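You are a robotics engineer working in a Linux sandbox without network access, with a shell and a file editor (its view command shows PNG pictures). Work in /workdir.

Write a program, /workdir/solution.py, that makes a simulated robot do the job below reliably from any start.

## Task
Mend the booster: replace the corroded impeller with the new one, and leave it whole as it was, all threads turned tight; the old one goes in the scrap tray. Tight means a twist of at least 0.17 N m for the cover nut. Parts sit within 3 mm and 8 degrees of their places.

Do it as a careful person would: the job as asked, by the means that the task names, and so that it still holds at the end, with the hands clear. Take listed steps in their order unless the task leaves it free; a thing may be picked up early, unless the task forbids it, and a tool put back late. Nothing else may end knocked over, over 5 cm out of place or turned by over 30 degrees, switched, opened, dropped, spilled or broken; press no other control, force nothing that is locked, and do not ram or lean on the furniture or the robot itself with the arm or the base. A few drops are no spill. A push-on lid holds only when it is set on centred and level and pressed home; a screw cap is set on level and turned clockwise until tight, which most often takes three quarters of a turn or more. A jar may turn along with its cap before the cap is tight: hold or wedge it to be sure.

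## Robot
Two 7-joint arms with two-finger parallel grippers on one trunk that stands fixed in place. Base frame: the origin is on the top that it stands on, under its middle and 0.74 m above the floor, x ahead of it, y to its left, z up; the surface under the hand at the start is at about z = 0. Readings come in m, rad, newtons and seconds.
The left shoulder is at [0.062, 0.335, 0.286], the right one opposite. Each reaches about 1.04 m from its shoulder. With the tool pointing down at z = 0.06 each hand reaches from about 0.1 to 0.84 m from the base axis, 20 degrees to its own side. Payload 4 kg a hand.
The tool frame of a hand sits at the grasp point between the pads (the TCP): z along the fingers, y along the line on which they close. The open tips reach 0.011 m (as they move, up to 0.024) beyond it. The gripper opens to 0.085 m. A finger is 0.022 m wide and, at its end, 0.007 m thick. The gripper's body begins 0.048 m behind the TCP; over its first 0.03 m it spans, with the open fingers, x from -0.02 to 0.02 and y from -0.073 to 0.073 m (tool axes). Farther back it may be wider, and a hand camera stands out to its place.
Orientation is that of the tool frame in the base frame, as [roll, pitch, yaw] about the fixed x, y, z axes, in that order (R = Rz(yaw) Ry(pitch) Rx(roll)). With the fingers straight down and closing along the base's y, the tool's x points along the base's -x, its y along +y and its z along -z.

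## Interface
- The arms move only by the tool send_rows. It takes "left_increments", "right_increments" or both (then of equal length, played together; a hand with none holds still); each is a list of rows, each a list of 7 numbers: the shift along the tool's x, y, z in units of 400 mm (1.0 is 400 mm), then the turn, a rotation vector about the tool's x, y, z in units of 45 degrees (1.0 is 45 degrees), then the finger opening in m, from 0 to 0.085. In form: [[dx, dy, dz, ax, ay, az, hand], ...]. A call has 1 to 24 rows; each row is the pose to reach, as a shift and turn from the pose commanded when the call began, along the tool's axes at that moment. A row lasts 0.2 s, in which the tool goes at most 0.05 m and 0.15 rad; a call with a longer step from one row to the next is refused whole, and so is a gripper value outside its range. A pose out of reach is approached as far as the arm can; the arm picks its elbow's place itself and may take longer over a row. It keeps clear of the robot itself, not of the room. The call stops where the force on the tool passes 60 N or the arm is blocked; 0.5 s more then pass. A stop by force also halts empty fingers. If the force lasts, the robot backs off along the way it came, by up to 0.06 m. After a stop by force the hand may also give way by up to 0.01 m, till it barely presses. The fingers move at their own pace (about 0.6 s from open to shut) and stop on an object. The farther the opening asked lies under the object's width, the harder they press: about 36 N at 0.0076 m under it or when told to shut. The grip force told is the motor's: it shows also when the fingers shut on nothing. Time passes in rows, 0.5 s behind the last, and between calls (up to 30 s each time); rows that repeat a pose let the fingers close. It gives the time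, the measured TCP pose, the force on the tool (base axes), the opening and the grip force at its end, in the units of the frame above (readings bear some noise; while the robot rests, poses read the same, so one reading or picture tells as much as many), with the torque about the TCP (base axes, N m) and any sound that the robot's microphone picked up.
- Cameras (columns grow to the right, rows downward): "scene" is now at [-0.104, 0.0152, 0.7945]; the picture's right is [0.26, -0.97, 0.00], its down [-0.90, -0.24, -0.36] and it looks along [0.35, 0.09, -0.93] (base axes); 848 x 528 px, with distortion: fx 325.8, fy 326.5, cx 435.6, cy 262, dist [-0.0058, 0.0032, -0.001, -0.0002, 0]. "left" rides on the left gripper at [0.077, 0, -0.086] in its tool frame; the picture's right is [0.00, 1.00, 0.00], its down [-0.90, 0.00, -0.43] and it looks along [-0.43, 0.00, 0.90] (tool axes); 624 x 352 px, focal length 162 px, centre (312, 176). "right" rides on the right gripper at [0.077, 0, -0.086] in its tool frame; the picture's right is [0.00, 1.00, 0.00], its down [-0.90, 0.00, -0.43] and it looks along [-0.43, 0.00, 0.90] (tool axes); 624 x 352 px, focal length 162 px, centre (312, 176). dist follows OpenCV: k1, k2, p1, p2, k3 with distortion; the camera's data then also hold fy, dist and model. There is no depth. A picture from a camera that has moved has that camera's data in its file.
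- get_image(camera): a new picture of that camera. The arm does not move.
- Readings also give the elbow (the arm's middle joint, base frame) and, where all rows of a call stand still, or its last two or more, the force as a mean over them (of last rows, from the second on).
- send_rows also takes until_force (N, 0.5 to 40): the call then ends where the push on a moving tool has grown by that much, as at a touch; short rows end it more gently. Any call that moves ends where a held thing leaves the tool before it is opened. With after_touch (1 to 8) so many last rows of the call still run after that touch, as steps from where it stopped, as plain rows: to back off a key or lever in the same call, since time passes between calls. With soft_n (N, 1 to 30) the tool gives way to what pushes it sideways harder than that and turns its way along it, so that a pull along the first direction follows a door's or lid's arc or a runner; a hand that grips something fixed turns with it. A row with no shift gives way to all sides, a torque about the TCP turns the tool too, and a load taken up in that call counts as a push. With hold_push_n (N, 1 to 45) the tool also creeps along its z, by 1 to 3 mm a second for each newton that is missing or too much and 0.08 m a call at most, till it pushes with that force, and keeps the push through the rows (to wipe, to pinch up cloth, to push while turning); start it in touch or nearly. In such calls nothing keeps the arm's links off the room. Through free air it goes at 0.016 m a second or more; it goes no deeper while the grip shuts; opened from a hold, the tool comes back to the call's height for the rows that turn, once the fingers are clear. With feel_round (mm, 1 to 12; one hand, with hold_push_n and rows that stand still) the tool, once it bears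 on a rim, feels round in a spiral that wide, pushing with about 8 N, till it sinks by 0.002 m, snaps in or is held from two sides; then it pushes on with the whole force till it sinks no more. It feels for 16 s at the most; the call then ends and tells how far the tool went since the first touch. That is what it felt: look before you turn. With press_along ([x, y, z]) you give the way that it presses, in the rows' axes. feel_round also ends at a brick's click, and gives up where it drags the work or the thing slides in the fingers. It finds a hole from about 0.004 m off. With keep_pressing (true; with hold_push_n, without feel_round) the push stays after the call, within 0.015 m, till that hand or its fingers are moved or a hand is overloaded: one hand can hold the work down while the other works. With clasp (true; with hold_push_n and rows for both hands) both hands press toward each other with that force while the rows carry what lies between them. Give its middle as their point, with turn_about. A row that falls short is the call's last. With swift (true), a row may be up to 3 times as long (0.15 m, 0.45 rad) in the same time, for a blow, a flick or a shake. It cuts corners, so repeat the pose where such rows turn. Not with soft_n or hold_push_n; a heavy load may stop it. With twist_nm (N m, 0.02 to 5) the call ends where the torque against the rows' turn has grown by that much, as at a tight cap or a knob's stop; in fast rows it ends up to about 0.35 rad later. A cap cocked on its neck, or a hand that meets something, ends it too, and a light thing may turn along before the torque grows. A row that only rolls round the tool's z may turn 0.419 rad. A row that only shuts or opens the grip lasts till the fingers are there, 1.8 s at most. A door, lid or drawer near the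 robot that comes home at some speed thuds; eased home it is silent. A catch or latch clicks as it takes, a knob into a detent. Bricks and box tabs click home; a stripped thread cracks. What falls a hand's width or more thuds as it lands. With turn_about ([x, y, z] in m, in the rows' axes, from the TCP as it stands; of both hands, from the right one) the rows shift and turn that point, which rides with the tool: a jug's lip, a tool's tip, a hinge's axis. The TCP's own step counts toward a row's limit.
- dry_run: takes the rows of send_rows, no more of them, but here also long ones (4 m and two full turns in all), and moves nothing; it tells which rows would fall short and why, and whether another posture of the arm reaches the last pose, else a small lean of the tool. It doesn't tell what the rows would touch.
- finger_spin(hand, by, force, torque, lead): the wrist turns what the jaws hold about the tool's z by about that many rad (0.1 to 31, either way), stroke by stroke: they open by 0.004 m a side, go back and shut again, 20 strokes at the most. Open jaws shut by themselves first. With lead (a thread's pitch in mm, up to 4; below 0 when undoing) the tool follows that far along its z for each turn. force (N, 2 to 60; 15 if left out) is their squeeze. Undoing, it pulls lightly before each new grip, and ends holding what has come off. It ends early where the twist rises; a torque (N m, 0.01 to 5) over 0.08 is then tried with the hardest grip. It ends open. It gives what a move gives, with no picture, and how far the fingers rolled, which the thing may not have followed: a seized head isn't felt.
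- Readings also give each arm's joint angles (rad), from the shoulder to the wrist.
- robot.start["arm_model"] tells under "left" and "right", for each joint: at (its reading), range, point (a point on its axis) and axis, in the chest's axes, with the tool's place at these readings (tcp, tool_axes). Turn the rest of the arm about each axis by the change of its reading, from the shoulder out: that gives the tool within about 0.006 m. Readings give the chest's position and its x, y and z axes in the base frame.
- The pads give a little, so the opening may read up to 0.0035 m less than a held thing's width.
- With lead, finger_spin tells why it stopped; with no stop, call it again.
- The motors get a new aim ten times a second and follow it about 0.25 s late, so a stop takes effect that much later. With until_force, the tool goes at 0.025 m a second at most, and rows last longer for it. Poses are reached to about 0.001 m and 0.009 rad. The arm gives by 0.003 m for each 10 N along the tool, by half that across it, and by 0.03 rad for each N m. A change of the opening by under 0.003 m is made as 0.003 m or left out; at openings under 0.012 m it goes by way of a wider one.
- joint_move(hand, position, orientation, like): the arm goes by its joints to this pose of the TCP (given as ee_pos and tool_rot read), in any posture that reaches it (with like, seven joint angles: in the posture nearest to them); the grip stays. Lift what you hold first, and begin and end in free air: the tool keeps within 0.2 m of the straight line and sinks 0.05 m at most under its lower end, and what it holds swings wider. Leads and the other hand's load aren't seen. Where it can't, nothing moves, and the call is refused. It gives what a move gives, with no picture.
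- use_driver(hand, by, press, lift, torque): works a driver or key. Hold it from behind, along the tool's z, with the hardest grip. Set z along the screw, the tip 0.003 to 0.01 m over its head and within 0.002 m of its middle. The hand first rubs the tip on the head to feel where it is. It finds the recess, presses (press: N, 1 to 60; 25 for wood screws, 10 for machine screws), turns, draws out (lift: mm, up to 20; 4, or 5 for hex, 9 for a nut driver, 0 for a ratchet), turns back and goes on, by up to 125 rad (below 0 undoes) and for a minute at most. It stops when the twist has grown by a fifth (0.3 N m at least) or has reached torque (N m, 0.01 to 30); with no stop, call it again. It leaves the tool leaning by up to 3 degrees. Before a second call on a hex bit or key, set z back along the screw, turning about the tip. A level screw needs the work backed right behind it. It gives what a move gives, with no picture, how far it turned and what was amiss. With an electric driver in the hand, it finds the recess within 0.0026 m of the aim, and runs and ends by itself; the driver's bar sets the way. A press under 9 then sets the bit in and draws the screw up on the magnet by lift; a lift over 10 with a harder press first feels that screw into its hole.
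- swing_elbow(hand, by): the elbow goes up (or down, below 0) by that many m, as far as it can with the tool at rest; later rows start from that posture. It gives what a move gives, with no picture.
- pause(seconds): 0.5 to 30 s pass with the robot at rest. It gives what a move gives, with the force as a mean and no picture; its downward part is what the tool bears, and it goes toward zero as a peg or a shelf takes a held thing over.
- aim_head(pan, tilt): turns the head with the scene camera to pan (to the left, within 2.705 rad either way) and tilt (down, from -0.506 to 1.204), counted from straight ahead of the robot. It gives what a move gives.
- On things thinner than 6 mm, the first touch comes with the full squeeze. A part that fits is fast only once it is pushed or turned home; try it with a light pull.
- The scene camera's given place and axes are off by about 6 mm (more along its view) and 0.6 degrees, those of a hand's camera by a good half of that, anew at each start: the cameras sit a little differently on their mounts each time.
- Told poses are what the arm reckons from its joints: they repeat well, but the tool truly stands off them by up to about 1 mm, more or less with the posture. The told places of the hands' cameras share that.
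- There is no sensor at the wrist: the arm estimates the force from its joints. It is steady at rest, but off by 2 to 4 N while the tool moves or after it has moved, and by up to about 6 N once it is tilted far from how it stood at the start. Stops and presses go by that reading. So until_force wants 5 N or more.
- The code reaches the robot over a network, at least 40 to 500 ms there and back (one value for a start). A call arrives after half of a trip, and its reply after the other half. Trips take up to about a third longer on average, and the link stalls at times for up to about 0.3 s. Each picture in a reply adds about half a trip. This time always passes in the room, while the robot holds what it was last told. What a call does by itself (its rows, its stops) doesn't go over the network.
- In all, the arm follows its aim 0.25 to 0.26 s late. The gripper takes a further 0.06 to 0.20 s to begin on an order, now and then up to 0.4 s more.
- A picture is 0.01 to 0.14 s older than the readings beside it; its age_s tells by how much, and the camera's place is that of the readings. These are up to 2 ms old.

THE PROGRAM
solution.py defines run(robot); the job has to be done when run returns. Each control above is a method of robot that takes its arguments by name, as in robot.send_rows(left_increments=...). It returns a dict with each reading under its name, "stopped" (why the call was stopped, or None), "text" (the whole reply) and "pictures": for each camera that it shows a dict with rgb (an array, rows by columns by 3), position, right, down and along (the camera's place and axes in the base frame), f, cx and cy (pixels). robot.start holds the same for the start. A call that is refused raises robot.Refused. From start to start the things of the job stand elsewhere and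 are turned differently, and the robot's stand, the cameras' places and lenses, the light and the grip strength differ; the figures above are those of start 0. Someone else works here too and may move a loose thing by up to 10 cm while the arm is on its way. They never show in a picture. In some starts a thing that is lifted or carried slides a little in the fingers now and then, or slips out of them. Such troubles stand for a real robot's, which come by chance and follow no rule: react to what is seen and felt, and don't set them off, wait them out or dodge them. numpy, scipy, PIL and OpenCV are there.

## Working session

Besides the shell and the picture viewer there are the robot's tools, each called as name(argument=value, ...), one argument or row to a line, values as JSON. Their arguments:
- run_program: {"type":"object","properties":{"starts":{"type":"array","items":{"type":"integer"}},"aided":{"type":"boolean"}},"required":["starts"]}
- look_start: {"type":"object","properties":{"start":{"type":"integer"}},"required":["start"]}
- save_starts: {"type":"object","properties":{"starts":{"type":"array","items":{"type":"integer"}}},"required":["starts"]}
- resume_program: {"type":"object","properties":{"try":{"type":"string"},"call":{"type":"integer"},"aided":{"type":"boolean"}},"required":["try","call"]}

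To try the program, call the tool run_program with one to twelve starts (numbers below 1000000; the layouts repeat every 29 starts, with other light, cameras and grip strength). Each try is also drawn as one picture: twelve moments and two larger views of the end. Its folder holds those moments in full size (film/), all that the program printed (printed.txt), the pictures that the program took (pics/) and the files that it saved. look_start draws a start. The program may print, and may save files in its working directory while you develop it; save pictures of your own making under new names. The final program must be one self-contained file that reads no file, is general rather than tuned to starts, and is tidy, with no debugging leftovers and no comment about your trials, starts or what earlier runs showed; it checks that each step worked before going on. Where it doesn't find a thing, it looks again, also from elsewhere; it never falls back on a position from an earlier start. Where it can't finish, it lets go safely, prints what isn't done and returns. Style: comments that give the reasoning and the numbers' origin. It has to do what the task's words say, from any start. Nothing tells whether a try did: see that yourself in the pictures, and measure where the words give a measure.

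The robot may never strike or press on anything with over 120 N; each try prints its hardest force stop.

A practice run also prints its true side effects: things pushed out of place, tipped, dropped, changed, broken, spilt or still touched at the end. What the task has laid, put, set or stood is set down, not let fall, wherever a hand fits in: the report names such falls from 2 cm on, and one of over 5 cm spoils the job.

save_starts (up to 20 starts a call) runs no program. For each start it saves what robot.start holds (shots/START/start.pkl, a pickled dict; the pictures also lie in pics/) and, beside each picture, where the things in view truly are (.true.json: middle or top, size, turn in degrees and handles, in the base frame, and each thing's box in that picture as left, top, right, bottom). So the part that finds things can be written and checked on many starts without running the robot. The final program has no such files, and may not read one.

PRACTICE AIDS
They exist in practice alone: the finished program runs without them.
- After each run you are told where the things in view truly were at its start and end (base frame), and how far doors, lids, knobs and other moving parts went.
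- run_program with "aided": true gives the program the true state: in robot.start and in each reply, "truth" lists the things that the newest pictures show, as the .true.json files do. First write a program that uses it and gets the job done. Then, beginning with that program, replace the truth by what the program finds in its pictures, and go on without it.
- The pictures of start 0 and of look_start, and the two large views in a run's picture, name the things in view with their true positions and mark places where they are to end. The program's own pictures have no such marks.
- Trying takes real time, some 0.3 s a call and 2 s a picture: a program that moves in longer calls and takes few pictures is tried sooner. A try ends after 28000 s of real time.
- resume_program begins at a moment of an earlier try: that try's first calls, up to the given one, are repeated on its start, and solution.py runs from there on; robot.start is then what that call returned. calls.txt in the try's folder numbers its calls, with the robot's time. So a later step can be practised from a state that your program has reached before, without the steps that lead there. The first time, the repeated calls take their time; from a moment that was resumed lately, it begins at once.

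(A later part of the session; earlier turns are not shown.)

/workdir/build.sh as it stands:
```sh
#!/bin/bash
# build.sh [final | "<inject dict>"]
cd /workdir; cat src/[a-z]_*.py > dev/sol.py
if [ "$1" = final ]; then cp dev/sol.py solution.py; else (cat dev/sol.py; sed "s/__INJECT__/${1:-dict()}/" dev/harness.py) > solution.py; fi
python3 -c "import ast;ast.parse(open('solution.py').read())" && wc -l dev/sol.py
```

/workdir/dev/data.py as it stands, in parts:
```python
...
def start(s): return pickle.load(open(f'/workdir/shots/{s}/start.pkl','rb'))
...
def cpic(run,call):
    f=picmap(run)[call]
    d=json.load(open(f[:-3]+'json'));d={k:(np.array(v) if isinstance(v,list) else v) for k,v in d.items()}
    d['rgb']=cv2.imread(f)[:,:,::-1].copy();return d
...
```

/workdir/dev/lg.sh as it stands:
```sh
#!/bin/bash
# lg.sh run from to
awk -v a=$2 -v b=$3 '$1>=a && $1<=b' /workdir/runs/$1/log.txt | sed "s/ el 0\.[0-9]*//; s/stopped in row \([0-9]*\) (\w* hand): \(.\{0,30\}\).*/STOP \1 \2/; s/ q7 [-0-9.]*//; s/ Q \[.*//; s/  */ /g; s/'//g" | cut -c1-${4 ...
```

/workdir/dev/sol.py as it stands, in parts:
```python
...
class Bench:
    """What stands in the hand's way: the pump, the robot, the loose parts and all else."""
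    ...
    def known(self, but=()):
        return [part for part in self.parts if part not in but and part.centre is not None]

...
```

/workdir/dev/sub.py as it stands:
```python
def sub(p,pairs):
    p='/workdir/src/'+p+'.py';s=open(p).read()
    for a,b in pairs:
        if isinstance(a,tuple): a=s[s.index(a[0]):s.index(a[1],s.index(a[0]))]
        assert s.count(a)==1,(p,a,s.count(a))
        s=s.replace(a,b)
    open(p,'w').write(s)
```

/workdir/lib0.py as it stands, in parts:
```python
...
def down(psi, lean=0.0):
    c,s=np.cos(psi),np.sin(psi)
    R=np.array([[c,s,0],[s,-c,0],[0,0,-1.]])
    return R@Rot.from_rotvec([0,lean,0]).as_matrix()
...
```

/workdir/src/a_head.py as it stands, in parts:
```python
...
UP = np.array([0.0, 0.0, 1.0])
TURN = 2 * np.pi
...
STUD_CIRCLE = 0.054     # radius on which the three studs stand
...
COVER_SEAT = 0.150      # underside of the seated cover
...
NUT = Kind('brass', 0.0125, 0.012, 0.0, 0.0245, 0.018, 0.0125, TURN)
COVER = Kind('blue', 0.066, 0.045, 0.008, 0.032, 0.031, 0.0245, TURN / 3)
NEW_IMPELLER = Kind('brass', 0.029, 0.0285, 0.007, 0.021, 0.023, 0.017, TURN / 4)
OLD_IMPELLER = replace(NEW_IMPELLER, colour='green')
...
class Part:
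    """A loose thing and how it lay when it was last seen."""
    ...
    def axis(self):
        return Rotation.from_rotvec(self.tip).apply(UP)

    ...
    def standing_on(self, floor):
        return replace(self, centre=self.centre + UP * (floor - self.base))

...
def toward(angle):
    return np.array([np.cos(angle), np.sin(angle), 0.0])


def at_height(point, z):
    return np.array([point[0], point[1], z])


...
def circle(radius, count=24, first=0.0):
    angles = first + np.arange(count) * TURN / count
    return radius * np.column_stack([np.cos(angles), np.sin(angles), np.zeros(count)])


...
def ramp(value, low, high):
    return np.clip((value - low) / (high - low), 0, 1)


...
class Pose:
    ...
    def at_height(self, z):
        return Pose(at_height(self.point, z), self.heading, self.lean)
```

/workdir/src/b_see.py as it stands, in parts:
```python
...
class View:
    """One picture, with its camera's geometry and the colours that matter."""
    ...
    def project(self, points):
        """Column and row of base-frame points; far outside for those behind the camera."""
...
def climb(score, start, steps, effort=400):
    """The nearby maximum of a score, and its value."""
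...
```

```bash
cd /workdir && cat > dev/lie.py <<'EOF'
import sys;sys.path.insert(0,'/workdir/dev')
from data import *;from sol import *
np.set_printoptions(precision=3,suppress=True,linewidth=200)
def kind_of(n): return NUT if 'nut' in n else COVER if 'cover' in n else NEW_IMPELLER if 'new' in n else OLD_IMPELLER
def mk(d): return Part(d['name'],kind_of(d['name']),d['centre'],d['yaw'],d['tip'])
def cases(*runs):
    for r in runs:
        for d in sorted(glob.glob('/workdir/runs/%s*'%r)):
            if not os.path.exists(d+'/lie.pkl'): continue
            run=os.path.basename(d);T=dict(pickle.load(open(d+'/truths.pkl','rb')));seen=[]
            for e in pickle.load(open(d+'/lie.pkl','rb')):
                p=mk(e['part']);nm='cover nut' if p.kind is NUT else 'pump cover' if p.kind is COVER else p.name
                ts=[t for c in e['calls'] for t in (T[c] or []) if t['name']==nm]
                t=min(ts,key=lambda t:np.linalg.norm(np.array(t['centre'])-p.centre)) if ts else None
                key=(nm,tuple(np.round(p.centre/0.012)),t and (t['yaw'],t.get('tilt')))
                if key in seen: continue
                seen.append(key)
                yield run,e,p,[mk(o) for o in e['others']],t,lambda e=e,run=run:[View(cpic(run,c),e['mount'],w) for c,w in zip(e['calls'],e['widths'])]
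def crop(v,c,half,size=130,rims=None):
    px=v.project(c);h=half/np.linalg.norm(c-v.position)*v.focal[0];z=size/(2*h)
    M=np.array([[z,0,size/2-z*px[0]],[0,z,size/2-z*px[1]]]);im=cv2.warpAffine(v.picture['rgb'][...,::-1],M,(size,size),flags=cv2.INTER_CUBIC)
    im=np.clip(im*1.3,0,255).astype(np.uint8)
    if rims is not None:
        for r in rims: cv2.polylines(im,[cv2.convexHull(((v.project(r)-px)*z+size/2).astype(np.int32))],True,(255,0,255),1)
    return im
if __name__=='__main__':
    for run,e,p,o,t,views in cases(*sys.argv[1:]): print(run,e['n'],p.name,p.centre,len(e['calls']),t and (t['centre'],t['yaw'],t.get('tilt')),t and t.get('size'))
EOF
python3 dev/lie.py 019 | cut -c1-170 | head -70
```

```text
019_start10 93 first nut [ 0.334 -0.146  0.009] 4 ([0.337, -0.148, 0.009], -55.0, 0) [0.025, 0.025, 0.018]
019_start10 169 second nut [ 0.398 -0.374  0.009] 4 ([0.401, -0.376, 0.012], -41.0, 90) [0.025, 0.025, 0.018]
019_start10 204 second nut [ 0.418 -0.37   0.009] 4 ([0.416, -0.372, 0.012], -25.0, 90) [0.025, 0.025, 0.018]
019_start10 330 third nut [0.326 0.166 0.009] 4 ([0.326, 0.164, 0.013], -180.0, 90) [0.025, 0.025, 0.018]
019_start10 355 third nut [0.326 0.174 0.009] 4 ([0.326, 0.164, 0.013], -180.0, 90) [0.025, 0.025, 0.018]
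019_start10 426 third nut [ 0.35  -0.15   0.009] 4 ([0.35, -0.171, 0.009], -45.0, 0) [0.025, 0.025, 0.018]
019_start10 461 third nut [ 0.422 -0.114  0.009] 4 ([0.414, -0.077, 0.009], -108.0, 180) [0.025, 0.025, 0.018]
019_start10 534 third nut [ 0.35  -0.154  0.009] 4 ([0.35, -0.171, 0.009], -45.0, 0) [0.025, 0.025, 0.018]
019_start11 97 first nut [ 0.215 -0.029  0.167] 4 ([0.219, -0.028, 0.171], 83.0, 90) [0.025, 0.025, 0.018]
019_start2 143 second nut [ 0.382 -0.094  0.009] 4 ([0.381, -0.091, 0.009], 18.0, 0) [0.025, 0.025, 0.018]
019_start2 223 cover [0.438 0.102 0.015] 2 ([0.457, -0.447, 0.038], 47.0, 45) [0.118, 0.111, 0.031]
019_start2 249 cover [ 0.327 -0.017  0.173] 4 ([0.457, -0.447, 0.038], 47.0, 45) [0.118, 0.111, 0.031]
019_start2 275 cover [0.315 0.015 0.173] 4 ([0.457, -0.447, 0.038], 47.0, 45) [0.118, 0.111, 0.031]
019_start2 303 cover [0.323 0.007 0.173] 4 ([0.457, -0.447, 0.038], 47.0, 45) [0.118, 0.111, 0.031]
019_start2 396 cover [0.426 0.094 0.015] 3 ([0.457, -0.447, 0.038], 47.0, 45) [0.118, 0.111, 0.031]
019_start2 451 cover [0.43  0.09  0.015] 3 ([0.457, -0.447, 0.038], 47.0, 45) [0.118, 0.111, 0.031]
019_start2 514 cover [0.319 0.019 0.173] 4 ([0.457, -0.447, 0.038], 47.0, 45) [0.118, 0.111, 0.031]
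019_start2 563 cover [0.43  0.11  0.015] 3 ([0.457, -0.447, 0.038], 47.0, 45) [0.118, 0.111, 0.031]
019_start21 93 first nut [0.375 0.453 0.009] 4 ([0.372, 0.453, 0.009], 1.0, 180) [0.025, 0.025, 0.018]
019_start21 171 second nut [0.555 0.441 0.009] 4 ([0.552, 0.445, 0.009], 169.0, 180) [0.025, 0.025, 0.018]
019_start21 261 cover [0.267 0.57  0.173] 4 ([0.245, 0.567, 0.182], -89.0, 0) [0.118, 0.111, 0.031]
019_start21 343 corroded impeller [0.259 0.673 0.011] 4 ([0.259, 0.676, 0.012], -107.0, 0) [0.058, 0.058, 0.023]
019_start21 394 new impeller [0.211 0.369 0.011] 4 ([0.21, 0.368, 0.012], 20.0, 0) [0.058, 0.058, 0.023]
019_start3 185 third nut [ 0.661 -0.19   0.009] 4 ([0.665, -0.187, 0.013], -12.0, 90) [0.025, 0.025, 0.018]
019_start3 228 cover [ 0.286 -0.038  0.173] 4 ([0.274, -0.037, 0.178], -89.0, 17) [0.118, 0.111, 0.031]
019_start3 275 corroded impeller [0.225 0.074 0.011] 4 ([0.224, 0.076, 0.012], 16.0, 0) [0.058, 0.058, 0.023]
019_start3 325 new impeller [ 0.269 -0.282  0.011] 4 ([0.27, -0.281, 0.012], -165.0, 0) [0.058, 0.058, 0.023]
019_start3 501 third nut [ 0.337 -0.15   0.009] 4 ([0.339, -0.149, 0.013], 96.0, 90) [0.025, 0.025, 0.018]
019_start7 140 second nut [ 0.475 -0.098  0.009] 4 ([0.47, -0.098, 0.013], -82.0, 90) [0.025, 0.025, 0.018]
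019_start7 229 cover [ 0.399 -0.13   0.015] 4 ([0.392, -0.128, 0.031], -133.0, 13) [0.118, 0.111, 0.031]
019_start7 276 corroded impeller [0.199 0.07  0.011] 4 ([0.198, 0.07, 0.014], -124.0, 5) [0.058, 0.058, 0.023]
```

```bash
cd /workdir && cat > dev/t14.py <<'EOF'
from lie import *
rows=[]
for run,e,p,o,t,views in cases('019'):
    if (run[4:],e['n']) in [('start10',93),('start10',204),('start21',93),('start3',501),('start11',97),('start7',140)]:
        rows.append(np.vstack([crop(v,np.array(t['centre']),0.024,190) for v in views()]))
cv2.imwrite('/workdir/v/a.png',np.hstack(rows))
EOF
cd dev; python3 t14.py
```

```text
(no output)
```

View /workdir/v/a.png

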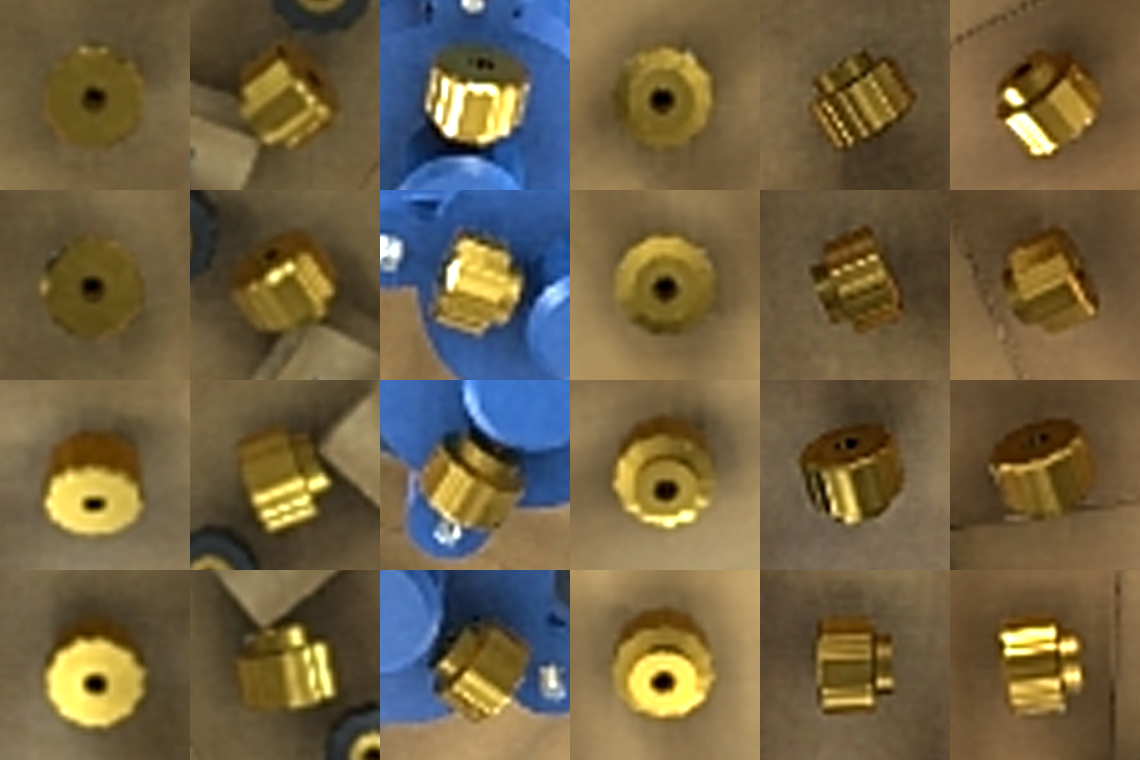

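```bash
cd /workdir && f(){ dev/lg.sh $1 $2 $3 175 | grep -E '< study|!!|< plan_grasp|< best_spot|park|dry|out of reach|STOP|fit_lie.*None' | head -${4:-14}; echo; }; f 019_start11 71 178; f 019_start7 251 301; f 019_start10 143 262 30; f 019_start21 236 300
```

```text
 71 162.1 !! set_down Astray the first nut slipped out of the hand
 72 163.2 > park
 84 183.1 < best_spot [ 0.215 -0.0291 0.167 ] 
 97 203.2 fit_lie 4 None 0.8s
 97 203.2 < study False <first nut [ 0.215 -0.0291 0.167 ] 0.0>TRUE d=[-4. -1.1 -4. ] yaw 83.0 tilt 90
 127 244.6 > park
 138 258.5 < best_spot [ 0.219 -0.0291 0.167 ] 
 151 278.4 fit_lie 4 None 1.1s
 151 278.4 < study False <first nut [ 0.219 -0.0291 0.167 ] 0.0>TRUE d=[ 0. -1.1 -4. ] yaw 83.0 tilt 90
 178 315.3 !! retrieve Trouble the first nut is lost or out of reach

 251 572.4 !! lay_in_tray Astray the corroded impeller slipped out of the hand
 252 573.6 > park
 263 591.2 < best_spot [0.1985 0.0703 0.0115] 
 276 612.8 < study True <corroded impeller [0.1993 0.0682 0.0134] 8.1 axis [-0.01 0.01 1. ]>TRUE d=[ 1.3 -1.8 -0.6] yaw -124.0 tilt 5
 276 612.8 > park
 288 633.0 < best_spot [0.2025 0.0663 0.0115] 
 301 658.0 < study True <corroded impeller [0.1996 0.0664 0.012 ] 9.6 axis [-0.01 -0.01 1. ]>TRUE d=[ 1.6 -3.6 -2. ] yaw -124.0 tilt 5
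 301 658.0 !! retrieve Trouble the corroded impeller is lost or out of reach

 143 357.6 !! set_down Astray the second nut slipped out of the hand
 144 359.1 > park
 156 380.6 < best_spot [ 0.3978 -0.3737 0.009 ] 
 169 405.8 < study True <second nut [ 0.4012 -0.3752 0.0127] 5.2 axis [-0.67 -0.74 0.05]>TRUE d=[0.2 0.8 0.7] yaw -41.0 tilt 90
 170 405.8 dry right hand would fall short: row 15, 16, 17, 18, 19 (row 15: joint 6, 7 at its end (1 is at the shoulder); short by 0.002 m and 0.838 rad; another posture of th
 171 405.8 dry right hand would fall short: row 15, 16, 17, 18, 19 (row 15: joint 6, 7 at its end (1 is at the shoulder); short by 0.002 m and 0.838 rad; another posture of th
 172 405.8 < plan_grasp (([ 0.401 -0.375 0.031] h0.84 l-0.20),0.025) 
 179 428.7 !! grip Astray the second nut is not between the fingers
 180 431.2 > park
 191 446.6 < best_spot [ 0.4178 -0.3697 0.009 ] 
 204 471.7 < study True <second nut [ 0.416 -0.3715 0.0129] 38.4 axis [-0.57 -0.82 0.08]>TRUE d=[-0. 0.5 0.9] yaw -25.0 tilt 90
 205 471.7 < plan_grasp (([ 0.414 -0.374 0.032] h-0.61 l0.00),0.025) 
 210 483.7 go r 8 [ 0.4136 -0.3749 0.0508] h-0.609 F [-0.7, -0.6, 5.1] Tz -0.05 w 0.0495 1.9 {until_force: 10} STOP 6 the force on the tool changed 
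 210 483.7 !! grip Astray the second nut is not clear for the fingers
 211 485.9 > park
 222 502.0 < best_spot [ 0.4178 -0.3697 0.009 ] 
 235 526.4 < study True <second nut [ 0.4159 -0.3718 0.0131] 74.4 axis [-0.47 -0.88 0.1 ]>TRUE d=[-0.1 0.2 1.1] yaw -25.0 tilt 90
 236 526.4 dry right hand would fall short: row 15, 16, 17, 18, 19 (row 15: joint 6, 7 at its end (1 is at the shoulder); short by 0.001 m and 0.698 rad; another posture of th
 237 526.4 dry right hand would fall short: row 15, 16, 17, 18, 19 (row 15: joint 6, 7 at its end (1 is at the shoulder); short by 0.001 m and 0.698 rad; another posture of th
 238 526.4 dry right hand would fall short: row 15, 16, 17, 18, 19, 20 (row 15: joint 6, 7 at its end (1 is at the shoulder); short by 0.002 m and 0.698 rad; another posture o
 239 526.4 dry right hand would fall short: row 15, 16, 17, 18, 19, 20 (row 15: joint 6, 7 at its end (1 is at the shoulder); short by 0.002 m and 0.698 rad; another posture o
 240 526.4 dry right hand would fall short: row 14, 15, 16, 17, 18 (row 14: joint 6, 7 at its end (1 is at the shoulder); short by 0.001 m and 0.838 rad; another posture of th
 241 526.4 dry right hand would fall short: row 14, 15, 16, 17 (row 14: joint 6, 7 at its end (1 is at the shoulder); short by 0.001 m and 0.681 rad; another posture of the ar
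 242 526.4 dry right hand would fall short: row 14, 15, 16, 17 (row 14: joint 6, 7 at its end (1 is at the shoulder); short by 0.001 m and 0.681 rad; another posture of the ar
 243 526.4 dry right hand would fall short: row 14, 15, 16, 17 (row 14: joint 6, 7 at its end (1 is at the shoulder); short by 0.001 m and 0.733 rad; another posture of the ar
 244 526.4 < plan_grasp (([ 0.415 -0.372 0.032] h-1.80 l0.20),0.025) 
 251 542.7 dry right hand would fall short: row 11, 12, 13, 14, 15 (row 11: joint 6, 7 at its end (1 is at the shoulder); short by 0.006 m and 0.995 rad; another posture of th
 256 560.8 go r 13 [ 0.417 -0.0828 0.0277] h2.040 F [-0.3, -2.1, 1.9] Tz -0.11 w 0.0244 38.7 {until_force: 6} STOP 12 the force on the tool changed 
 259 569.0 !! unscrew Trouble a pose was out of reach
 260 570.4 > park

 236 528.3 !! set_down Astray the cover slipped out of the hand
 237 529.5 > park
 248 543.3 < best_spot [0.2675 0.5696 0.1735] 
 261 562.9 < study True <cover [0.2558 0.5653 0.1544] 78.1 axis [ 0. -0. -1.]>TRUE d=[ 0.1 -1.9 -27.6] yaw -89.0 tilt 0
 261 562.9 > park
 263 571.6 !! retrieve Trouble the cover is lost or out of reach
 264 572.5 > park
 266 574.7 > park
 277 584.4 < best_spot [0.2595 0.5656 0.1735] 
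 290 604.2 < study True <cover [0.2552 0.5657 0.1777] 61.0 axis [-0.01 0.01 1. ]>TRUE d=[-0.5 -1.5 -4.3] yaw -89.0 tilt 0
 291 604.2 dry left hand would fall short: row 13, 14, 15, 16 (row 13: joint 6, 7 at its end (1 is at the shoulder); short by 0.001 m and 0.716 rad; another posture of the arm
 292 604.2 dry left hand would fall short: row 13, 14, 15, 16 (row 13: joint 6, 7 at its end (1 is at the shoulder); short by 0.001 m and 0.716 rad; another posture of the arm
 293 604.2 dry left hand would fall short: row 13, 14, 15, 16 (row 13: joint 6, 7 at its end (1 is at the shoulder); short by 0.001 m and 0.681 rad; another posture of the arm
 294 604.2 dry left hand would fall short: row 13, 14, 15, 16 (row 13: joint 6, 7 at its end (1 is at the shoulder); short by 0.002 m and 0.75 rad; another posture of the arm 
```

```bash
cd /workdir && awk '$1>=155 && $1<=181' runs/019_start10/log.txt | grep -E ' go | dry ' | sed 's/ F \[.*\] Tz [-0-9.]*//; s/ q7.* Q/ Q/; s/  */ /g' | cut -c1-210; echo; awk '$1>=256 && $1<=262' runs/019_start10/log.txt | sed 's/ F \[.*\] Tz [-0-9.]*//; s/  */ /g' | cut -c1-420;  awk '$1>=261 && $1<=264' runs/019_start21/log.txt | cut -c1-200
```

```text
 155 380.6 go r 7 [ 0.4501 -0.065 0.3394] h0.599 w 0.0851 0.1 Q [0.33, 0.42, -0.43, 1.25, 0.17, 1.5, -0.14]
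 158 388.4 go r 20 [ 0.3884 -0.3545 0.1083] h1.985 w 0.0851 0.0 Q [-0.4, 0.41, -0.42, 2.16, 0.28, 0.62, 1.77]
 161 393.3 go r 15 [ 0.415 -0.3638 0.1095] h0.581 w 0.0851 0.0 Q [-0.13, 0.41, -0.04, 2.09, 0.02, 0.64, 0.66]
 164 399.6 go r 21 [ 0.3943 -0.358 0.2895] h-1.316 w 0.0851 0.0 Q [0.09, 0.07, -0.16, 1.91, 0.39, 1.18, -1.72]
 165 401.7 go r 6 [ 0.3931 -0.3586 0.1097] h-1.322 w 0.0851 0.0 Q [0.18, 0.4, -0.06, 2.23, 0.68, 0.63, -2.14]
 168 405.8 go r 11 [ 0.4078 -0.3614 0.11 ] h-2.208 w 0.0851 0.0 Q [0.16, 0.54, 0.04, 1.92, 0.29, 0.94, -2.53]
 170 405.8 dry right hand would fall short: row 15, 16, 17, 18, 19 (row 15: joint 6, 7 at its end (1 is at the shoulder); short by 0.002 m and 0.838 rad; another posture of the arm reaches the last pose)
 171 405.8 dry right hand would fall short: row 15, 16, 17, 18, 19 (row 15: joint 6, 7 at its end (1 is at the shoulder); short by 0.002 m and 0.838 rad; another posture of the arm reaches the last pose)
 173 413.6 go r 21 [ 0.404 -0.3715 0.2502] h-0.096 w 0.0451 0.1 Q [-0.23, 0.19, -0.13, 1.85, 0.02, 1.14, 0.0]
 174 416.9 go r 12 [ 0.4001 -0.3752 0.0909] h0.842 w 0.0451 0.2 Q [-0.18, 0.53, -0.24, 2.02, 0.38, 0.79, 0.51]
 175 418.0 go r 1 [ 0.4059 -0.3757 0.0654] h0.842 w 0.0488 3.6 Q [-0.15, 0.58, -0.21, 2.05, 0.42, 0.7, 0.46]
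 176 419.1 go r 1 [ 0.4023 -0.375 0.0602] h0.838 w 0.0488 3.8 Q [-0.16, 0.59, -0.21, 2.05, 0.41, 0.69, 0.47]
 177 420.3 go r 1 [ 0.4012 -0.3748 0.0603] h0.839 w 0.0488 4.1 Q [-0.16, 0.6, -0.21, 2.05, 0.41, 0.7, 0.47]
 178 422.8 go r 8 [ 0.3985 -0.3749 0.0313] h0.836 w 0.0508 3.0 Q [-0.13, 0.66, -0.18, 2.07, 0.44, 0.62, 0.43]
 179 428.7 go r 1 [ 0.4002 -0.3732 0.0311] h0.836 w 0.0352 12.0 Q [-0.13, 0.66, -0.18, 2.06, 0.44, 0.63, 0.43]
 180 431.2 go r 1 [ 0.401 -0.3724 0.0333] h0.837 w 0.0519 1.0 Q [-0.13, 0.66, -0.18, 2.05, 0.44, 0.64, 0.44]
 181 435.7 go r 18 [ 0.3802 -0.4369 0.4199] h-0.304 w 0.0493 0.1 Q [-0.39, 0.06, -0.06, 1.44, -0.0, 1.64, 0.02]

 256 560.8 go r 13 [ 0.417 -0.0828 0.0277] h2.040 w 0.0244 38.7 q7 1.185 el 0.1379 {'until_force': 6} stopped in row 12 (right hand): the force on the tool changed by as much as was asked; the commanded pose now lies on the row's line, as far along as the tool got Q [2.43, -1.94, 1.51, 1.73, 0.98, 1.2, 1.18]
 257 562.1 go r 1 [ 0.4167 -0.0827 0.0276] h2.040 w 0.0385 0.1 q7 1.185 el 0.1379 Q [2.43, -1.95, 1.51, 1.73, 0.98, 1.2, 1.18]
 258 563.6 go r 3 [ 0.4162 -0.083 0.0877] h2.041 w 0.0385 0.0 q7 1.103 el 0.1788 Q [2.44, -1.84, 1.44, 1.77, 0.91, 1.2, 1.1]
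 258 563.6 < set_down True 
 258 563.6 > unscrew <second nut [ 0.4106 -0.0703 0.009 ] 294.1>
 258 563.6 > unscrew <third nut [0.2768 0.0171 0.167 ] 0.0>
 258 563.6 > stroke <third nut [0.2768 0.0171 0.167 ] 0.0>
 258 563.6 < stroke (-1.241,3.259) 
 259 569.0 go r 21 [ 0.3478 -0.0221 0.2249] h0.303 w 0.0385 0.0 q7 -1.784 el 0.6439 Q [3.06, -0.57, 1.59, 2.16, 1.22, 1.11, -1.78]
 259 569.0 !! unscrew Trouble a pose was out of reach
 259 569.0 > back_off
 260 570.4 go r 1 [ 0.3478 -0.0222 0.2248] h0.306 w 0.0524 0.0 q7 -1.784 el 0.644 Q [3.06, -0.57, 1.59, 2.16, 1.22, 1.11, -1.78]
 260 570.4 > park
 261 574.6 go r 16 [ 0.3853 -0.4341 0.4263] h-0.293 w 0.0524 0.0 q7 -0.682 el 0.639 Q [1.75, -0.59, 1.23, 1.43, 0.58, 1.87, -0.68]
 262 580.9 go r 0 [ 0.3863 -0.4337 0.4256] h-0.293 w 0.0524 0.1 q7 0.019 el 0.706 {'jm': 1} Q [-0.27, 0.07, 0.04, 1.41, 0.0, 1.66, 0.02]
 262 580.9 > unscrew <third nut [0.2768 0.0171 0.167 ] 0.0>
 262 580.9 > stroke <third nut [0.2768 0.0171 0.167 ] 0.0>
 262 580.9 < stroke (-1.241,3.259) 
 261  562.9    pic left
 261  562.9    fit_lie 4 <cover [0.2558 0.5653 0.1544] 78.1 axis [ 0. -0. -1.]> 3.5s
 261  562.9   < study True <cover [0.2558 0.5653 0.1544] 78.1 axis [ 0. -0. -1.]>TRUE d=[  0.1  -1.9 -27.6] yaw -89.0 tilt 0
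 261  562.9  < search True 
 261  562.9  > plan_grasp <cover [0.2558 0.5653 0.1544] 78.1 axis [ 0. -0. -1.]>
 261  562.9  > park
 262  570.7   go l 16 [0.3851 0.4327 0.4261] h0.291 F [-0.9, 1.3, 0.2] Tz 0.12 w 0.0852 0.0 q7 0.021 el 0.7059  Q [-0.3, 0.07, 0.01, 1.41, -0.0, 1.67, 0.02]
 263  571.6   go l 0 [0.3855 0.4324 0.4258] h0.290 F [-0.6, 1.1, 0.3] Tz 0.06 w 0.0852 0.0 q7 0.021 el 0.7059 {'jm': 1} Q [-0.3, 0.07, 0.01, 1.41, -0.0, 1.67, 0.02]
 263  571.6  > search <cover [0.2558 0.5653 0.1544] 78.1 axis [ 0. -0. -1.]>
 263  571.6  < search False 
 263  571.6  !! retrieve Trouble the cover is lost or out of reach
 263  571.6 > back_off
 264  572.5  go r 1 [ 0.3946 -0.4336  0.426 ] h-0.299 F [-0.3, 0.7, -0.2] Tz 0.04 w 0.0852 0.1 q7 0.017 el 0.7049  Q [-0.19, 0.09, 0.13, 1.39, -0.01, 1.67, 0.02]
 264  572.5  > park
```

```bash
cd /workdir && awk '$1>=244 && $1<=257' runs/019_start10/log.txt | grep -E ' go | dry ' | sed 's/ F \[.*\] Tz [-0-9.]*//; s/ q7 [-0-9.]*//; s/{.* Q/ Q/; s/  */ /g' | cut -c1-160; for d in runs/018* runs/019*; do grep ' go ' $d/log.txt | sed 's/.* el \([-0-9.]*\).*/\1/' | sort -n | head -1 | tr '\n' ' '; done; python3 - <<'EOF'
import pickle,numpy as np
np.set_printoptions(precision=3,suppress=True)
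S=pickle.load(open('/workdir/shots/0/start.pkl','rb'));m=S['arm_model']['right']
for k in m: print(k,np.array(m[k]).tolist())
EOF
```

```text
 245 535.2 go r 12 [ 0.4151 -0.3718 0.0914] h-1.803 w 0.0449 0.0 el 0.6021 Q [0.76, 0.71, 1.07, 2.09, -0.6, 0.78, -1.15]
 246 536.5 go r 1 [ 0.4141 -0.3714 0.0625] h-1.795 w 0.0449 0.0 el 0.591 Q [0.72, 0.74, 0.99, 2.13, -0.68, 0.68, -1.1]
 247 537.6 go r 1 [ 0.4154 -0.3715 0.0612] h-1.795 w 0.0449 0.1 el 0.59 Q [0.72, 0.75, 0.99, 2.13, -0.69, 0.68, -1.1]
 248 538.7 go r 1 [ 0.4152 -0.3725 0.0611] h-1.795 w 0.0449 0.1 el 0.5891 Q [0.71, 0.75, 0.99, 2.12, -0.68, 0.69, -1.1]
 249 541.2 go r 8 [ 0.4152 -0.3717 0.0317] h-1.795 w 0.0449 0.1 el 0.572 Q [0.67, 0.81, 0.91, 2.13, -0.75, 0.61, -1.07]
 250 542.7 go r 1 [ 0.4152 -0.3715 0.0318] h-1.794 w 0.0244 38.9 el 0.5731 Q [0.67, 0.81, 0.91, 2.13, -0.75, 0.61, -1.06]
 251 542.7 dry right hand would fall short: row 11, 12, 13, 14, 15 (row 11: joint 6, 7 at its end (1 is at the shoulder); short by 0.006 m and 0.995 rad; anothe
 253 549.4 go r 21 [ 0.4419 -0.2645 0.2266] h-0.259 w 0.0244 38.9 el 0.7019 Q [1.81, 0.13, 1.54, 2.3, 0.39, 0.39, -0.89]
 254 555.4 go r 21 [ 0.4159 -0.0817 0.1814] h2.039 w 0.0244 38.6 el 0.2389 Q [2.47, -1.7, 1.3, 1.77, 0.78, 1.24, 1.0]
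 255 557.3 go r 5 [ 0.4173 -0.0834 0.0665] h2.039 w 0.0244 39.0 el 0.1641 Q [2.43, -1.88, 1.46, 1.76, 0.93, 1.2, 1.14]
 256 560.8 go r 13 [ 0.417 -0.0828 0.0277] h2.040 w 0.0244 38.7 el 0.1379 Q [2.43, -1.94, 1.51, 1.73, 0.98, 1.2, 1.18]
 257 562.1 go r 1 [ 0.4167 -0.0827 0.0276] h2.040 w 0.0385 0.1 el 0.1379 Q [2.43, -1.95, 1.51, 1.73, 0.98, 1.2, 1.18]
0.263 0.415 0.1379 0.4319 0.484 0.455 0.4251 0.44 at [1.78879, -0.59132, 0.95086, 1.69349, 0.48398, 1.79193, 2.32827]
range [[-3.05433, 3.05433], [-2.19911, 2.19911], [-3.05433, 3.05433], [0.03491, 2.53073], [-3.05433, 3.05433], [-2.04204, 2.04204], [-3.05433, 3.05433]]
point [[0.06, -0.33, -0.1283], [0.0652, -0.3288, 0.0], [0.0968, -0.4419, 0.1747], [0.1177, -0.553, 0.3523], [0.2528, -0.4019, 0.401], [0.3237, -0.3267, 0.4242], [0.3237, -0.3266, 0.2568]]
axis [[0.0, 0.0, 1.0], [-0.9763, -0.2163, 0.0], [-0.1206, 0.5442, -0.8303], [-0.7134, 0.5341, 0.4537], [-0.6704, -0.7087, -0.2198], [-0.7264, 0.6872, -0.0002], [-0.0004, -0.0002, 1.0]]
slides [False, False, False, False, False, False, False]
tcp [0.3237, -0.3265, 0.1147]
tool_axes [[-1.0, 0.0001, -0.0004], [0.0001, 1.0, 0.0002], [0.0004, 0.0002, -1.0]]
```

```bash
cd /workdir && cat > /tmp/e.py <<'EOF'
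import sys;sys.path.insert(0,'/workdir/dev')
from sub import sub
sub('a_head',[
(("        solids = [(circle(kind.width / 2), kind.height)]","        turn = Rotation.from_rotvec(self.tip)"),
"""        # A nut is a head on a collar; it takes the thread only with the collar down.
        radius, step = (0.0065, 0.004) if kind is NUT else (kind.body, kind.ledge)
        solids = [(circle(kind.width / 2), step, kind.height), (circle(radius), 0, step)]
        if kind is COVER:
            solids += [(ear + circle(0.012), 0, step) for ear in circle(STUD_CIRCLE, 3, self.yaw)]
        rims = np.array([cylinder(*solid) for solid in solids])
"""),
("def square(side, yaw):","def cylinder(rim, bottom, top):\n    return np.vstack([rim + UP * bottom, rim + UP * top])\n\n\ndef square(side, yaw):"),
])
sub('b_see',[
(("class Outline:","def patch_scores"),
'''class Outline:
    """The pixels round a fallen part in one view, against which a guess of its lie is tried."""

    SIZE = 160

    def __init__(self, view, part, hidden):
        self.view = view
        half = (1.3 * part.kind.radius + 0.02) / np.linalg.norm(part.centre - view.position)
        self.zoom = self.SIZE / (2 * half * view.focal[0])
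        self.corner = view.project(part.centre) - self.SIZE / 2 / self.zoom
        rows, columns = np.indices((self.SIZE, self.SIZE)) / self.zoom
        pixels = [rows + self.corner[1], columns + self.corner[0]]
        self.colour, self.known = (ndimage.map_coordinates(image, pixels, order=1)
                                   for image in (view.colours[part.kind.colour], view.open))
        for solids, hollows in hidden:
            self.known[self.draw(solids) & ~self.draw(hollows)] = 0
        self.weights = (self.colour - 0.35) * self.known

    def draw(self, rims):
        mask = np.zeros((self.SIZE, self.SIZE), np.uint8)
        for rim in rims:
            pixels = (self.view.project(rim) - self.corner) * self.zoom
            cv2.fillConvexPoly(mask, cv2.convexHull((pixels * 16).astype(np.int32)), 1, shift=4)
        return mask.view(bool)


def fit_lie(views, part, hidden):
    """The part placed and tipped so that its outlines match these views, or None."""
    outlines = [Outline(view, part, hidden) for view in views]

    def placed(fit):
        guess = replace(part, centre=fit[:3], tip=at_height(fit[3:5], 0), yaw=fit[5])
        return guess.standing_on(abs(fit[2]))

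    def score(fit):
        rims = placed(fit).rims()
        return sum(outline.weights[outline.draw(rims)].sum() for outline in outlines)

    tips = [np.zeros(3), *circle(0.8, 5), *circle(1.6, 6), *circle(2.4, 5), np.pi * toward(0)]
    yaws = np.arange(4) * TURN / 12 if part.kind is COVER else [0.0]
    fits = [(np.array([*part.centre[:2], part.base, *tip[:2], yaw]), 0)
            for tip in tips for yaw in yaws]
    for keep, effort in ((len(fits), 50), (6, 250), (2, 400)):
        fits = [climb(score, fit, np.array([0.005, 0.005, 0.005, 0.25, 0.25, 0.25]), effort)
                for fit, _ in fits[:keep]]
        fits.sort(key=lambda entry: -entry[1])
    best = placed(fits[0][0])
    masks = [outline.draw(best.rims()) for outline in outlines]
    best.match = fits[0][1] / sum(mask.sum() for mask in masks) / 0.65
    best.score = fits[0][1]
    return best


'''),
])
EOF
python3 /tmp/e.py; ./build.sh; cat > dev/t15.py <<'EOF'
from lie import *
import time
def hidden(e,p,o):
    H=[(list(x.rims()),[]) for x in o]
    if p.kind is COVER:
        b=Bench(e['axis'],0.0,[],[]);H.append(([cylinder(at_height(c,0)+circle(r),0,t) for c,r,t in b.pump],[at_height(e['axis'],COVER_SEAT)+circle(0.036)]))
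    return H
rows=[];sel=sys.argv[1]
for run,e,p,o,t,views in cases(*sys.argv[2:]):
    if sel not in p.name: continue
    V=views();H=hidden(e,p,o);f=fit_lie(V,p,H)
    c=np.array(t['centre'])
    print(run[4:],e['n'],'m%.2f'%f.match,'d',np.round((f.centre-c)*1e3,1),'base %.1f'%(f.base*1e3),'tilt %.0f'%np.degrees(np.arccos(f.axis[2])),'az %.0f'%np.degrees(np.arctan2(f.axis[1],f.axis[0])),'TRUE',t.get('tilt'),t['yaw'])
    col=[]
    for v in (V+V)[:4]:
        im=crop(v,f.centre,1.5*p.kind.radius+0.004,96,f.rims());col.append(im)
    v=V[0];m=(v.colours[p.kind.colour]*190).astype(np.uint8);v.picture=dict(v.picture,rgb=np.dstack([m]*3));col.append(crop(v,f.centre,1.5*p.kind.radius+0.004,96,f.rims()))
    rows.append(np.vstack(col))
cv2.imwrite('/workdir/v/a.png',np.hstack(rows[:15]))
EOF
cd dev; python3 t15.py nut 019
```

```text
1408 dev/sol.py
start10 93 m0.70 d [-0.5  0.3  3.9] base 2.8 tilt 175 az -21 TRUE 0 -55.0
start10 169 m0.73 d [-0.4  0.2  0.7] base 0.0 tilt 93 az 45 TRUE 90 -41.0
start10 204 m0.75 d [-0.4 -0.5  1.1] base 0.2 tilt 95 az 63 TRUE 90 -25.0
start10 330 m0.50 d [2.3 1.1 1.3] base 0.0 tilt 108 az -171 TRUE 90 -180.0
start10 355 m0.37 d [-1.1  2.7  6.9] base 6.9 tilt 77 az -25 TRUE 90 -180.0
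start10 426 m0.05 d [2.3 1.2 3.8] base 0.4 tilt 92 az 8 TRUE 0 -45.0
start10 461 m0.33 d [ 3.1 -5.3  3.5] base 0.0 tilt 92 az 81 TRUE 180 -108.0
start10 534 m0.04 d [2.4 0.6 4.2] base 0.7 tilt 92 az 7 TRUE 0 -45.0
start11 97 m0.20 d [-0.2  0.6 -1.9] base 156.6 tilt 86 az -162 TRUE 90 83.0
start2 143 m0.82 d [ 0.5 -2.3  1.7] base 0.0 tilt 21 az 115 TRUE 0 18.0
start21 93 m0.80 d [0.3 0.1 0.7] base 0.1 tilt 177 az 54 TRUE 180 1.0
start21 171 m0.82 d [ 0.8 -1.2  1.9] base 0.0 tilt 170 az -84 TRUE 180 169.0
start3 185 m0.42 d [-3.9 -2.2  0.4] base 0.0 tilt 98 az 80 TRUE 90 -12.0
start3 501 m0.66 d [-0.   0.2 -0.3] base 0.0 tilt 93 az 6 TRUE 90 96.0
start7 140 m0.74 d [ 0.3 -0.4 -0.2] base 0.0 tilt 94 az 8 TRUE 90 -82.0
```

View /workdir/v/a.png

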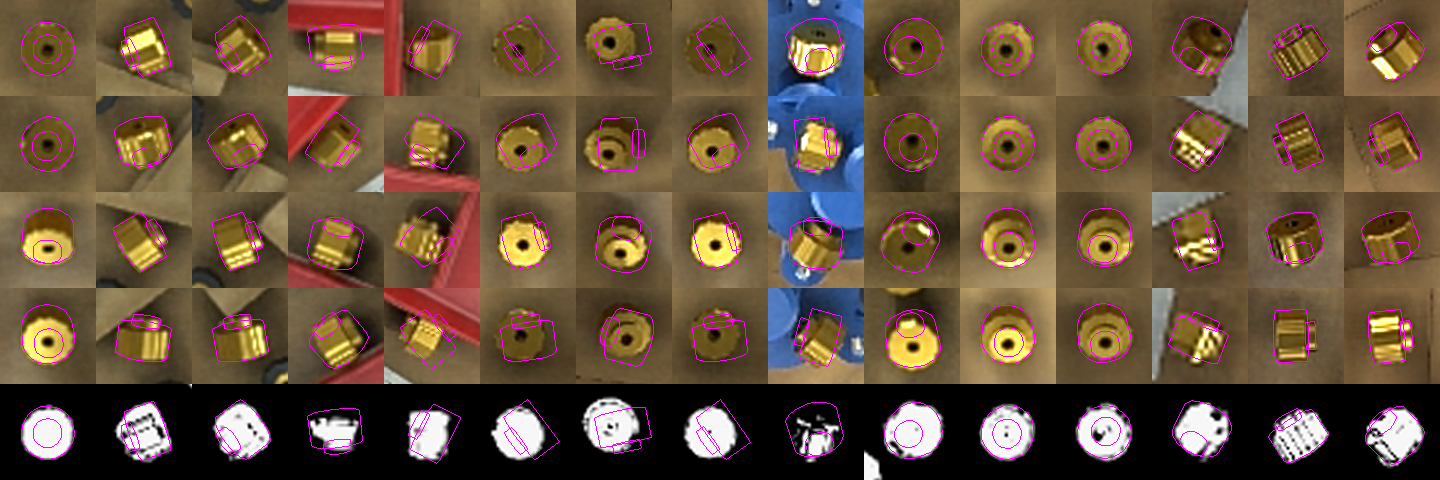

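```bash
cd /workdir && cat > /tmp/e.py <<'EOF'
import sys;sys.path.insert(0,'/workdir/dev')
from sub import sub
sub('a_head',[
(("    def rims(self):","class Trouble"),
'''    def placed(self, points):
        """Where points are that are given from the middle of its underside, were it upright."""
        turn = Rotation.from_rotvec(self.tip).as_matrix()
        return self.centre + (points - UP * self.kind.height / 2) @ turn.T

    def rims(self):
        """For each of the cylinders that make it up, points round both its ends."""
        kind = self.kind
        # A nut is a head on a collar; it takes the thread only with the collar down.
        radius, step = (0.0065, 0.004) if kind is NUT else (kind.body, kind.ledge)
        solids = [(circle(kind.width / 2), step, kind.height), (circle(radius), 0, step)]
        if kind is COVER:
            solids += [(ear + circle(0.012), 0, step) for ear in circle(STUD_CIRCLE, 3, self.yaw)]
        return self.placed(np.array([cylinder(*solid) for solid in solids]))

    def mouths(self, top):
        """Where its holes come out, on its top or else on its underside."""
        if self.kind is COVER:
            return self.placed(circle(STUD_CIRCLE, 3, self.yaw) + UP * COVER.ledge * top)
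        return self.placed(UP[None] * self.kind.height * top)


'''),
])
sub('b_see',[
(("class Outline:","def patch_scores"),
'''class Outline:
    """The pixels round a fallen part in one view, against which a guess of its lie is tried."""

    SIZE = 160

    def __init__(self, view, part, hidden):
        self.view, kind = view, part.kind
        scale = self.SIZE / (2.6 * kind.radius + 0.04)
        self.zoom = scale * np.linalg.norm(part.centre - view.position) / view.focal[0]
        self.corner = view.project(part.centre) - self.SIZE / 2 / self.zoom
        rows, columns = np.indices((self.SIZE, self.SIZE)) / self.zoom
        colour, blue, light, known = (
            ndimage.map_coordinates(image, [rows + self.corner[1], columns + self.corner[0]], order=1)
            for image in (view.colours[kind.colour], view.colours['blue'],
                          view.blue_light if kind is COVER else view.yellow_light, view.open))
        if part.base > 0.1 and kind is not COVER:
            # On the pump brass mirrors the blue and loses its own colour, but it is never blue.
            colour = np.maximum(colour, 0.5 * (1 - blue))
        for solids, hollows in hidden:
            known[self.draw(solids) & ~self.draw(hollows)] = 0
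        # Both are scaled so that a plain view of the whole part scores about 1 and 0.25.
        self.weights = (colour - 0.4) * known / (0.6 * np.pi * (kind.body * scale) ** 2)
        pits = ndimage.grey_closing(light, int(0.014 * scale)) - light
        self.holes = 0.35 * ndimage.gaussian_filter(ramp(pits, 0.2, 1.0), 0.002 * scale)

    def pixels(self, points):
        return (self.view.project(points) - self.corner) * self.zoom

    def draw(self, rims):
        mask = np.zeros((self.SIZE, self.SIZE), np.uint8)
        for rim in rims:
            hull = cv2.convexHull((self.pixels(rim) * 16).astype(np.int32))
            cv2.fillConvexPoly(mask, hull, 1, shift=4)
        return mask.view(bool)

    def match(self, part, rims):
        """Outlines alone hardly tell how a nut is tipped; the places of the holes do."""
        sight = self.view.position - part.centre
        facing = part.axis @ sight / np.linalg.norm(sight)
        mouths = self.pixels(part.mouths(facing > 0))
        holes = ndimage.map_coordinates(self.holes, mouths.T[::-1], order=1).mean()
        return self.weights[self.draw(rims)].sum() + abs(facing) * holes


def fit_lie(views, part, hidden):
    """The part placed and tipped so that it matches these views, or None."""
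    outlines = [Outline(view, part, hidden) for view in views]

    def placed(fit):
        guess = replace(part, centre=fit[:3], tip=at_height(fit[3:5], 0), yaw=fit[5])
        return guess.standing_on(abs(fit[2]))

    def score(fit):
        guess = placed(fit)
        rims = guess.rims()
        # Where the views leave it open, it is likelier upright, and likelier on the bench.
        return (np.mean([outline.match(guess, rims) for outline in outlines])
                + 0.01 * guess.axis[2] - 10 * min(abs(fit[2]), 0.004))

    tips = [np.zeros(3), *circle(0.8, 5), *circle(1.6, 6), *circle(2.4, 5), np.pi * toward(0)]
    yaws = np.arange(4) * TURN / 12 if part.kind is COVER else [0.0]
    fits = [(np.array([*part.centre[:2], part.base, *tip[:2], yaw]), 0)
            for tip in tips for yaw in yaws]
    for keep, effort in ((len(fits), 60), (8, 200), (3, 400)):
        fits = [climb(score, fit, np.array([0.005, 0.005, 0.005, 0.25, 0.25, 0.25]), effort)
                for fit, _ in fits[:keep]]
        fits.sort(key=lambda entry: -entry[1])
    best = placed(fits[0][0])
    best.match = fits[0][1]
    return best


'''),
])
EOF
python3 /tmp/e.py; ./build.sh; cd dev; time python3 t15.py nut 019 018
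```

```text
1436 dev/sol.py
start10 93 m1.01 d [-0.3  0.3  0.3] base 0.0 tilt 3 az 140 TRUE 0 -55.0
start10 169 m0.80 d [-0.4  0.1  0.8] base 0.0 tilt 94 az 46 TRUE 90 -41.0
start10 204 m0.82 d [-0.4 -0.5  1.1] base 0.0 tilt 95 az 61 TRUE 90 -25.0
start10 330 m0.53 d [2.1 0.8 0.9] base 0.0 tilt 103 az -173 TRUE 90 -180.0
start10 355 m0.36 d [-0.6  1.4 -0.2] base 0.0 tilt 82 az -17 TRUE 90 -180.0
start10 426 m0.11 d [1.  1.2 1.3] base 0.0 tilt 14 az -51 TRUE 0 -45.0
start10 461 m0.17 d [ 16.2 -72.7   1.3] base 0.0 tilt 14 az 11 TRUE 180 -108.0
start10 534 m0.10 d [0.7 1.2 1.6] base 0.0 tilt 18 az -60 TRUE 0 -45.0
start11 97 m0.51 d [-4.6 -1.8  7.1] base 164.2 tilt 150 az 26 TRUE 90 83.0
start2 143 m1.24 d [-0.  -0.6  0.1] base 0.0 tilt 0 az 86 TRUE 0 18.0
start21 93 m1.14 d [0.4 0.1 0.4] base 0.0 tilt 178 az 51 TRUE 180 1.0
start21 171 m1.18 d [ 0.6 -1.1  0.4] base 0.0 tilt 178 az 54 TRUE 180 169.0
start3 185 m0.43 d [-3.7 -2.  -0.6] base 0.0 tilt 88 az 73 TRUE 90 -12.0
start3 501 m0.70 d [ 0.2  0.4 -0.6] base 0.0 tilt 91 az 4 TRUE 90 96.0
start7 140 m0.83 d [ 0.3 -0.4 -0.3] base 0.0 tilt 94 az 8 TRUE 90 -82.0
start15 270 m1.21 d [-0.  -0.6  1.1] base 0.0 tilt 175 az 24 TRUE 180 123.0
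start15 328 m1.04 d [-0.3 -1.2  0.1] base 0.0 tilt 1 az 120 TRUE 180 -137.0
start15 363 m1.24 d [ 0.  -0.9  0.2] base 0.0 tilt 2 az 109 TRUE 0 -136.0
real	1m2.427s
user	1m2.304s
sys	0m0.240s
```

```bash
cd /workdir/dev; python3 t15.py impeller 019; time python3 t15.py cover 019
```

```text
start21 343 m0.81 d [ 0.7 -2.  -0.1] base 0.0 tilt 1 az 107 TRUE 0 -107.0
start21 394 m1.05 d [ 0.2 -0.9 -0.5] base 0.0 tilt 0 az 29 TRUE 0 20.0
start3 275 m1.00 d [-1.  -0.9 -0.3] base 0.0 tilt 0 az 91 TRUE 0 16.0
start3 325 m1.06 d [-0.4  0.3 -0.5] base 0.0 tilt 0 az 151 TRUE 0 -165.0
start7 276 m0.95 d [ 1.1 -0.2 -0.2] base 0.0 tilt 5 az 94 TRUE 5 -124.0
start2 223 m0.44 d [-48.6 511.2  15.9] base 0.0 tilt 80 az -143 TRUE 45 47.0
start2 249 m0.01 d [-144.3  426.9   10.9] base 0.0 tilt 78 az -39 TRUE 45 47.0
start2 275 m0.07 d [-50.4 521.2   6.7] base 0.0 tilt 92 az -179 TRUE 45 47.0
start2 303 m0.05 d [-50.6 512.3  20.7] base 16.0 tilt 101 az -58 TRUE 45 47.0
start2 396 m0.26 d [-49.3 531.1  17.4] base 0.0 tilt 91 az 142 TRUE 45 47.0
start2 451 m0.26 d [-49.4 531.4  17.2] base 0.0 tilt 91 az 143 TRUE 45 47.0
start2 514 m0.09 d [-30.7 539.    5.8] base 0.0 tilt 112 az 83 TRUE 45 47.0
start2 563 m0.26 d [-49.4 530.6  16.2] base 0.0 tilt 93 az 143 TRUE 45 47.0
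start21 261 m0.65 d [10.5 -1.1 -1.7] base 164.5 tilt 0 az -178 TRUE 0 -89.0
start3 228 m0.57 d [ 9.3  0.1 -2.8] base 143.6 tilt 17 az 27 TRUE 17 -89.0
start7 229 m1.25 d [ 8.2 -6.8 -2.2] base 0.0 tilt 12 az -89 TRUE 13 -133.0
real	2m28.245s
user	2m28.143s
sys	0m0.209s
```

View /workdir/v/a.png

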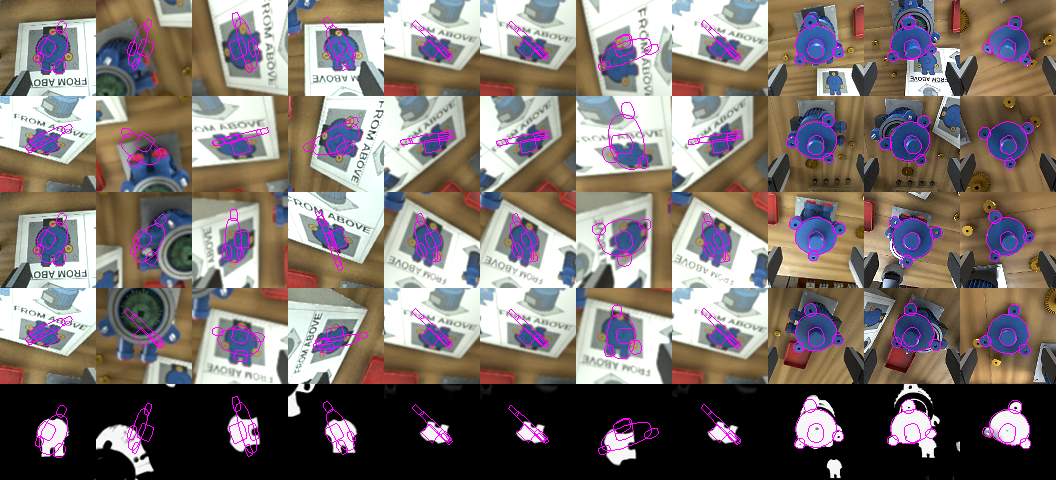

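```bash
cd /workdir/dev; cat > t16.py <<'EOF'
from lie import *
cols=[]
for run,e,p,o,t,views in cases('019_start11','018_start15','019_start3','019_start10'):
    if (run[4:],e['n']) not in [('start11',97),('start15',328),('start3',185),('start10',330)]: continue
    V=views();H=[(list(x.rims()),[]) for x in o];f=fit_lie(V,p,H)
    cols.append(np.vstack([crop(v,p.centre,0.036,160,f.rims()) for v in V]))
    O=[Outline(v,p,H) for v in V]
    cols.append(np.vstack([np.dstack([np.clip(x.holes*900,0,255),128+x.weights/abs(x.weights).max()*127,128+x.weights/abs(x.weights).max()*127]).astype(np.uint8) for x in O]))
cv2.imwrite('/workdir/v/a.png',np.hstack(cols))
EOF
python3 t16.py
```

```text
(no output)
```

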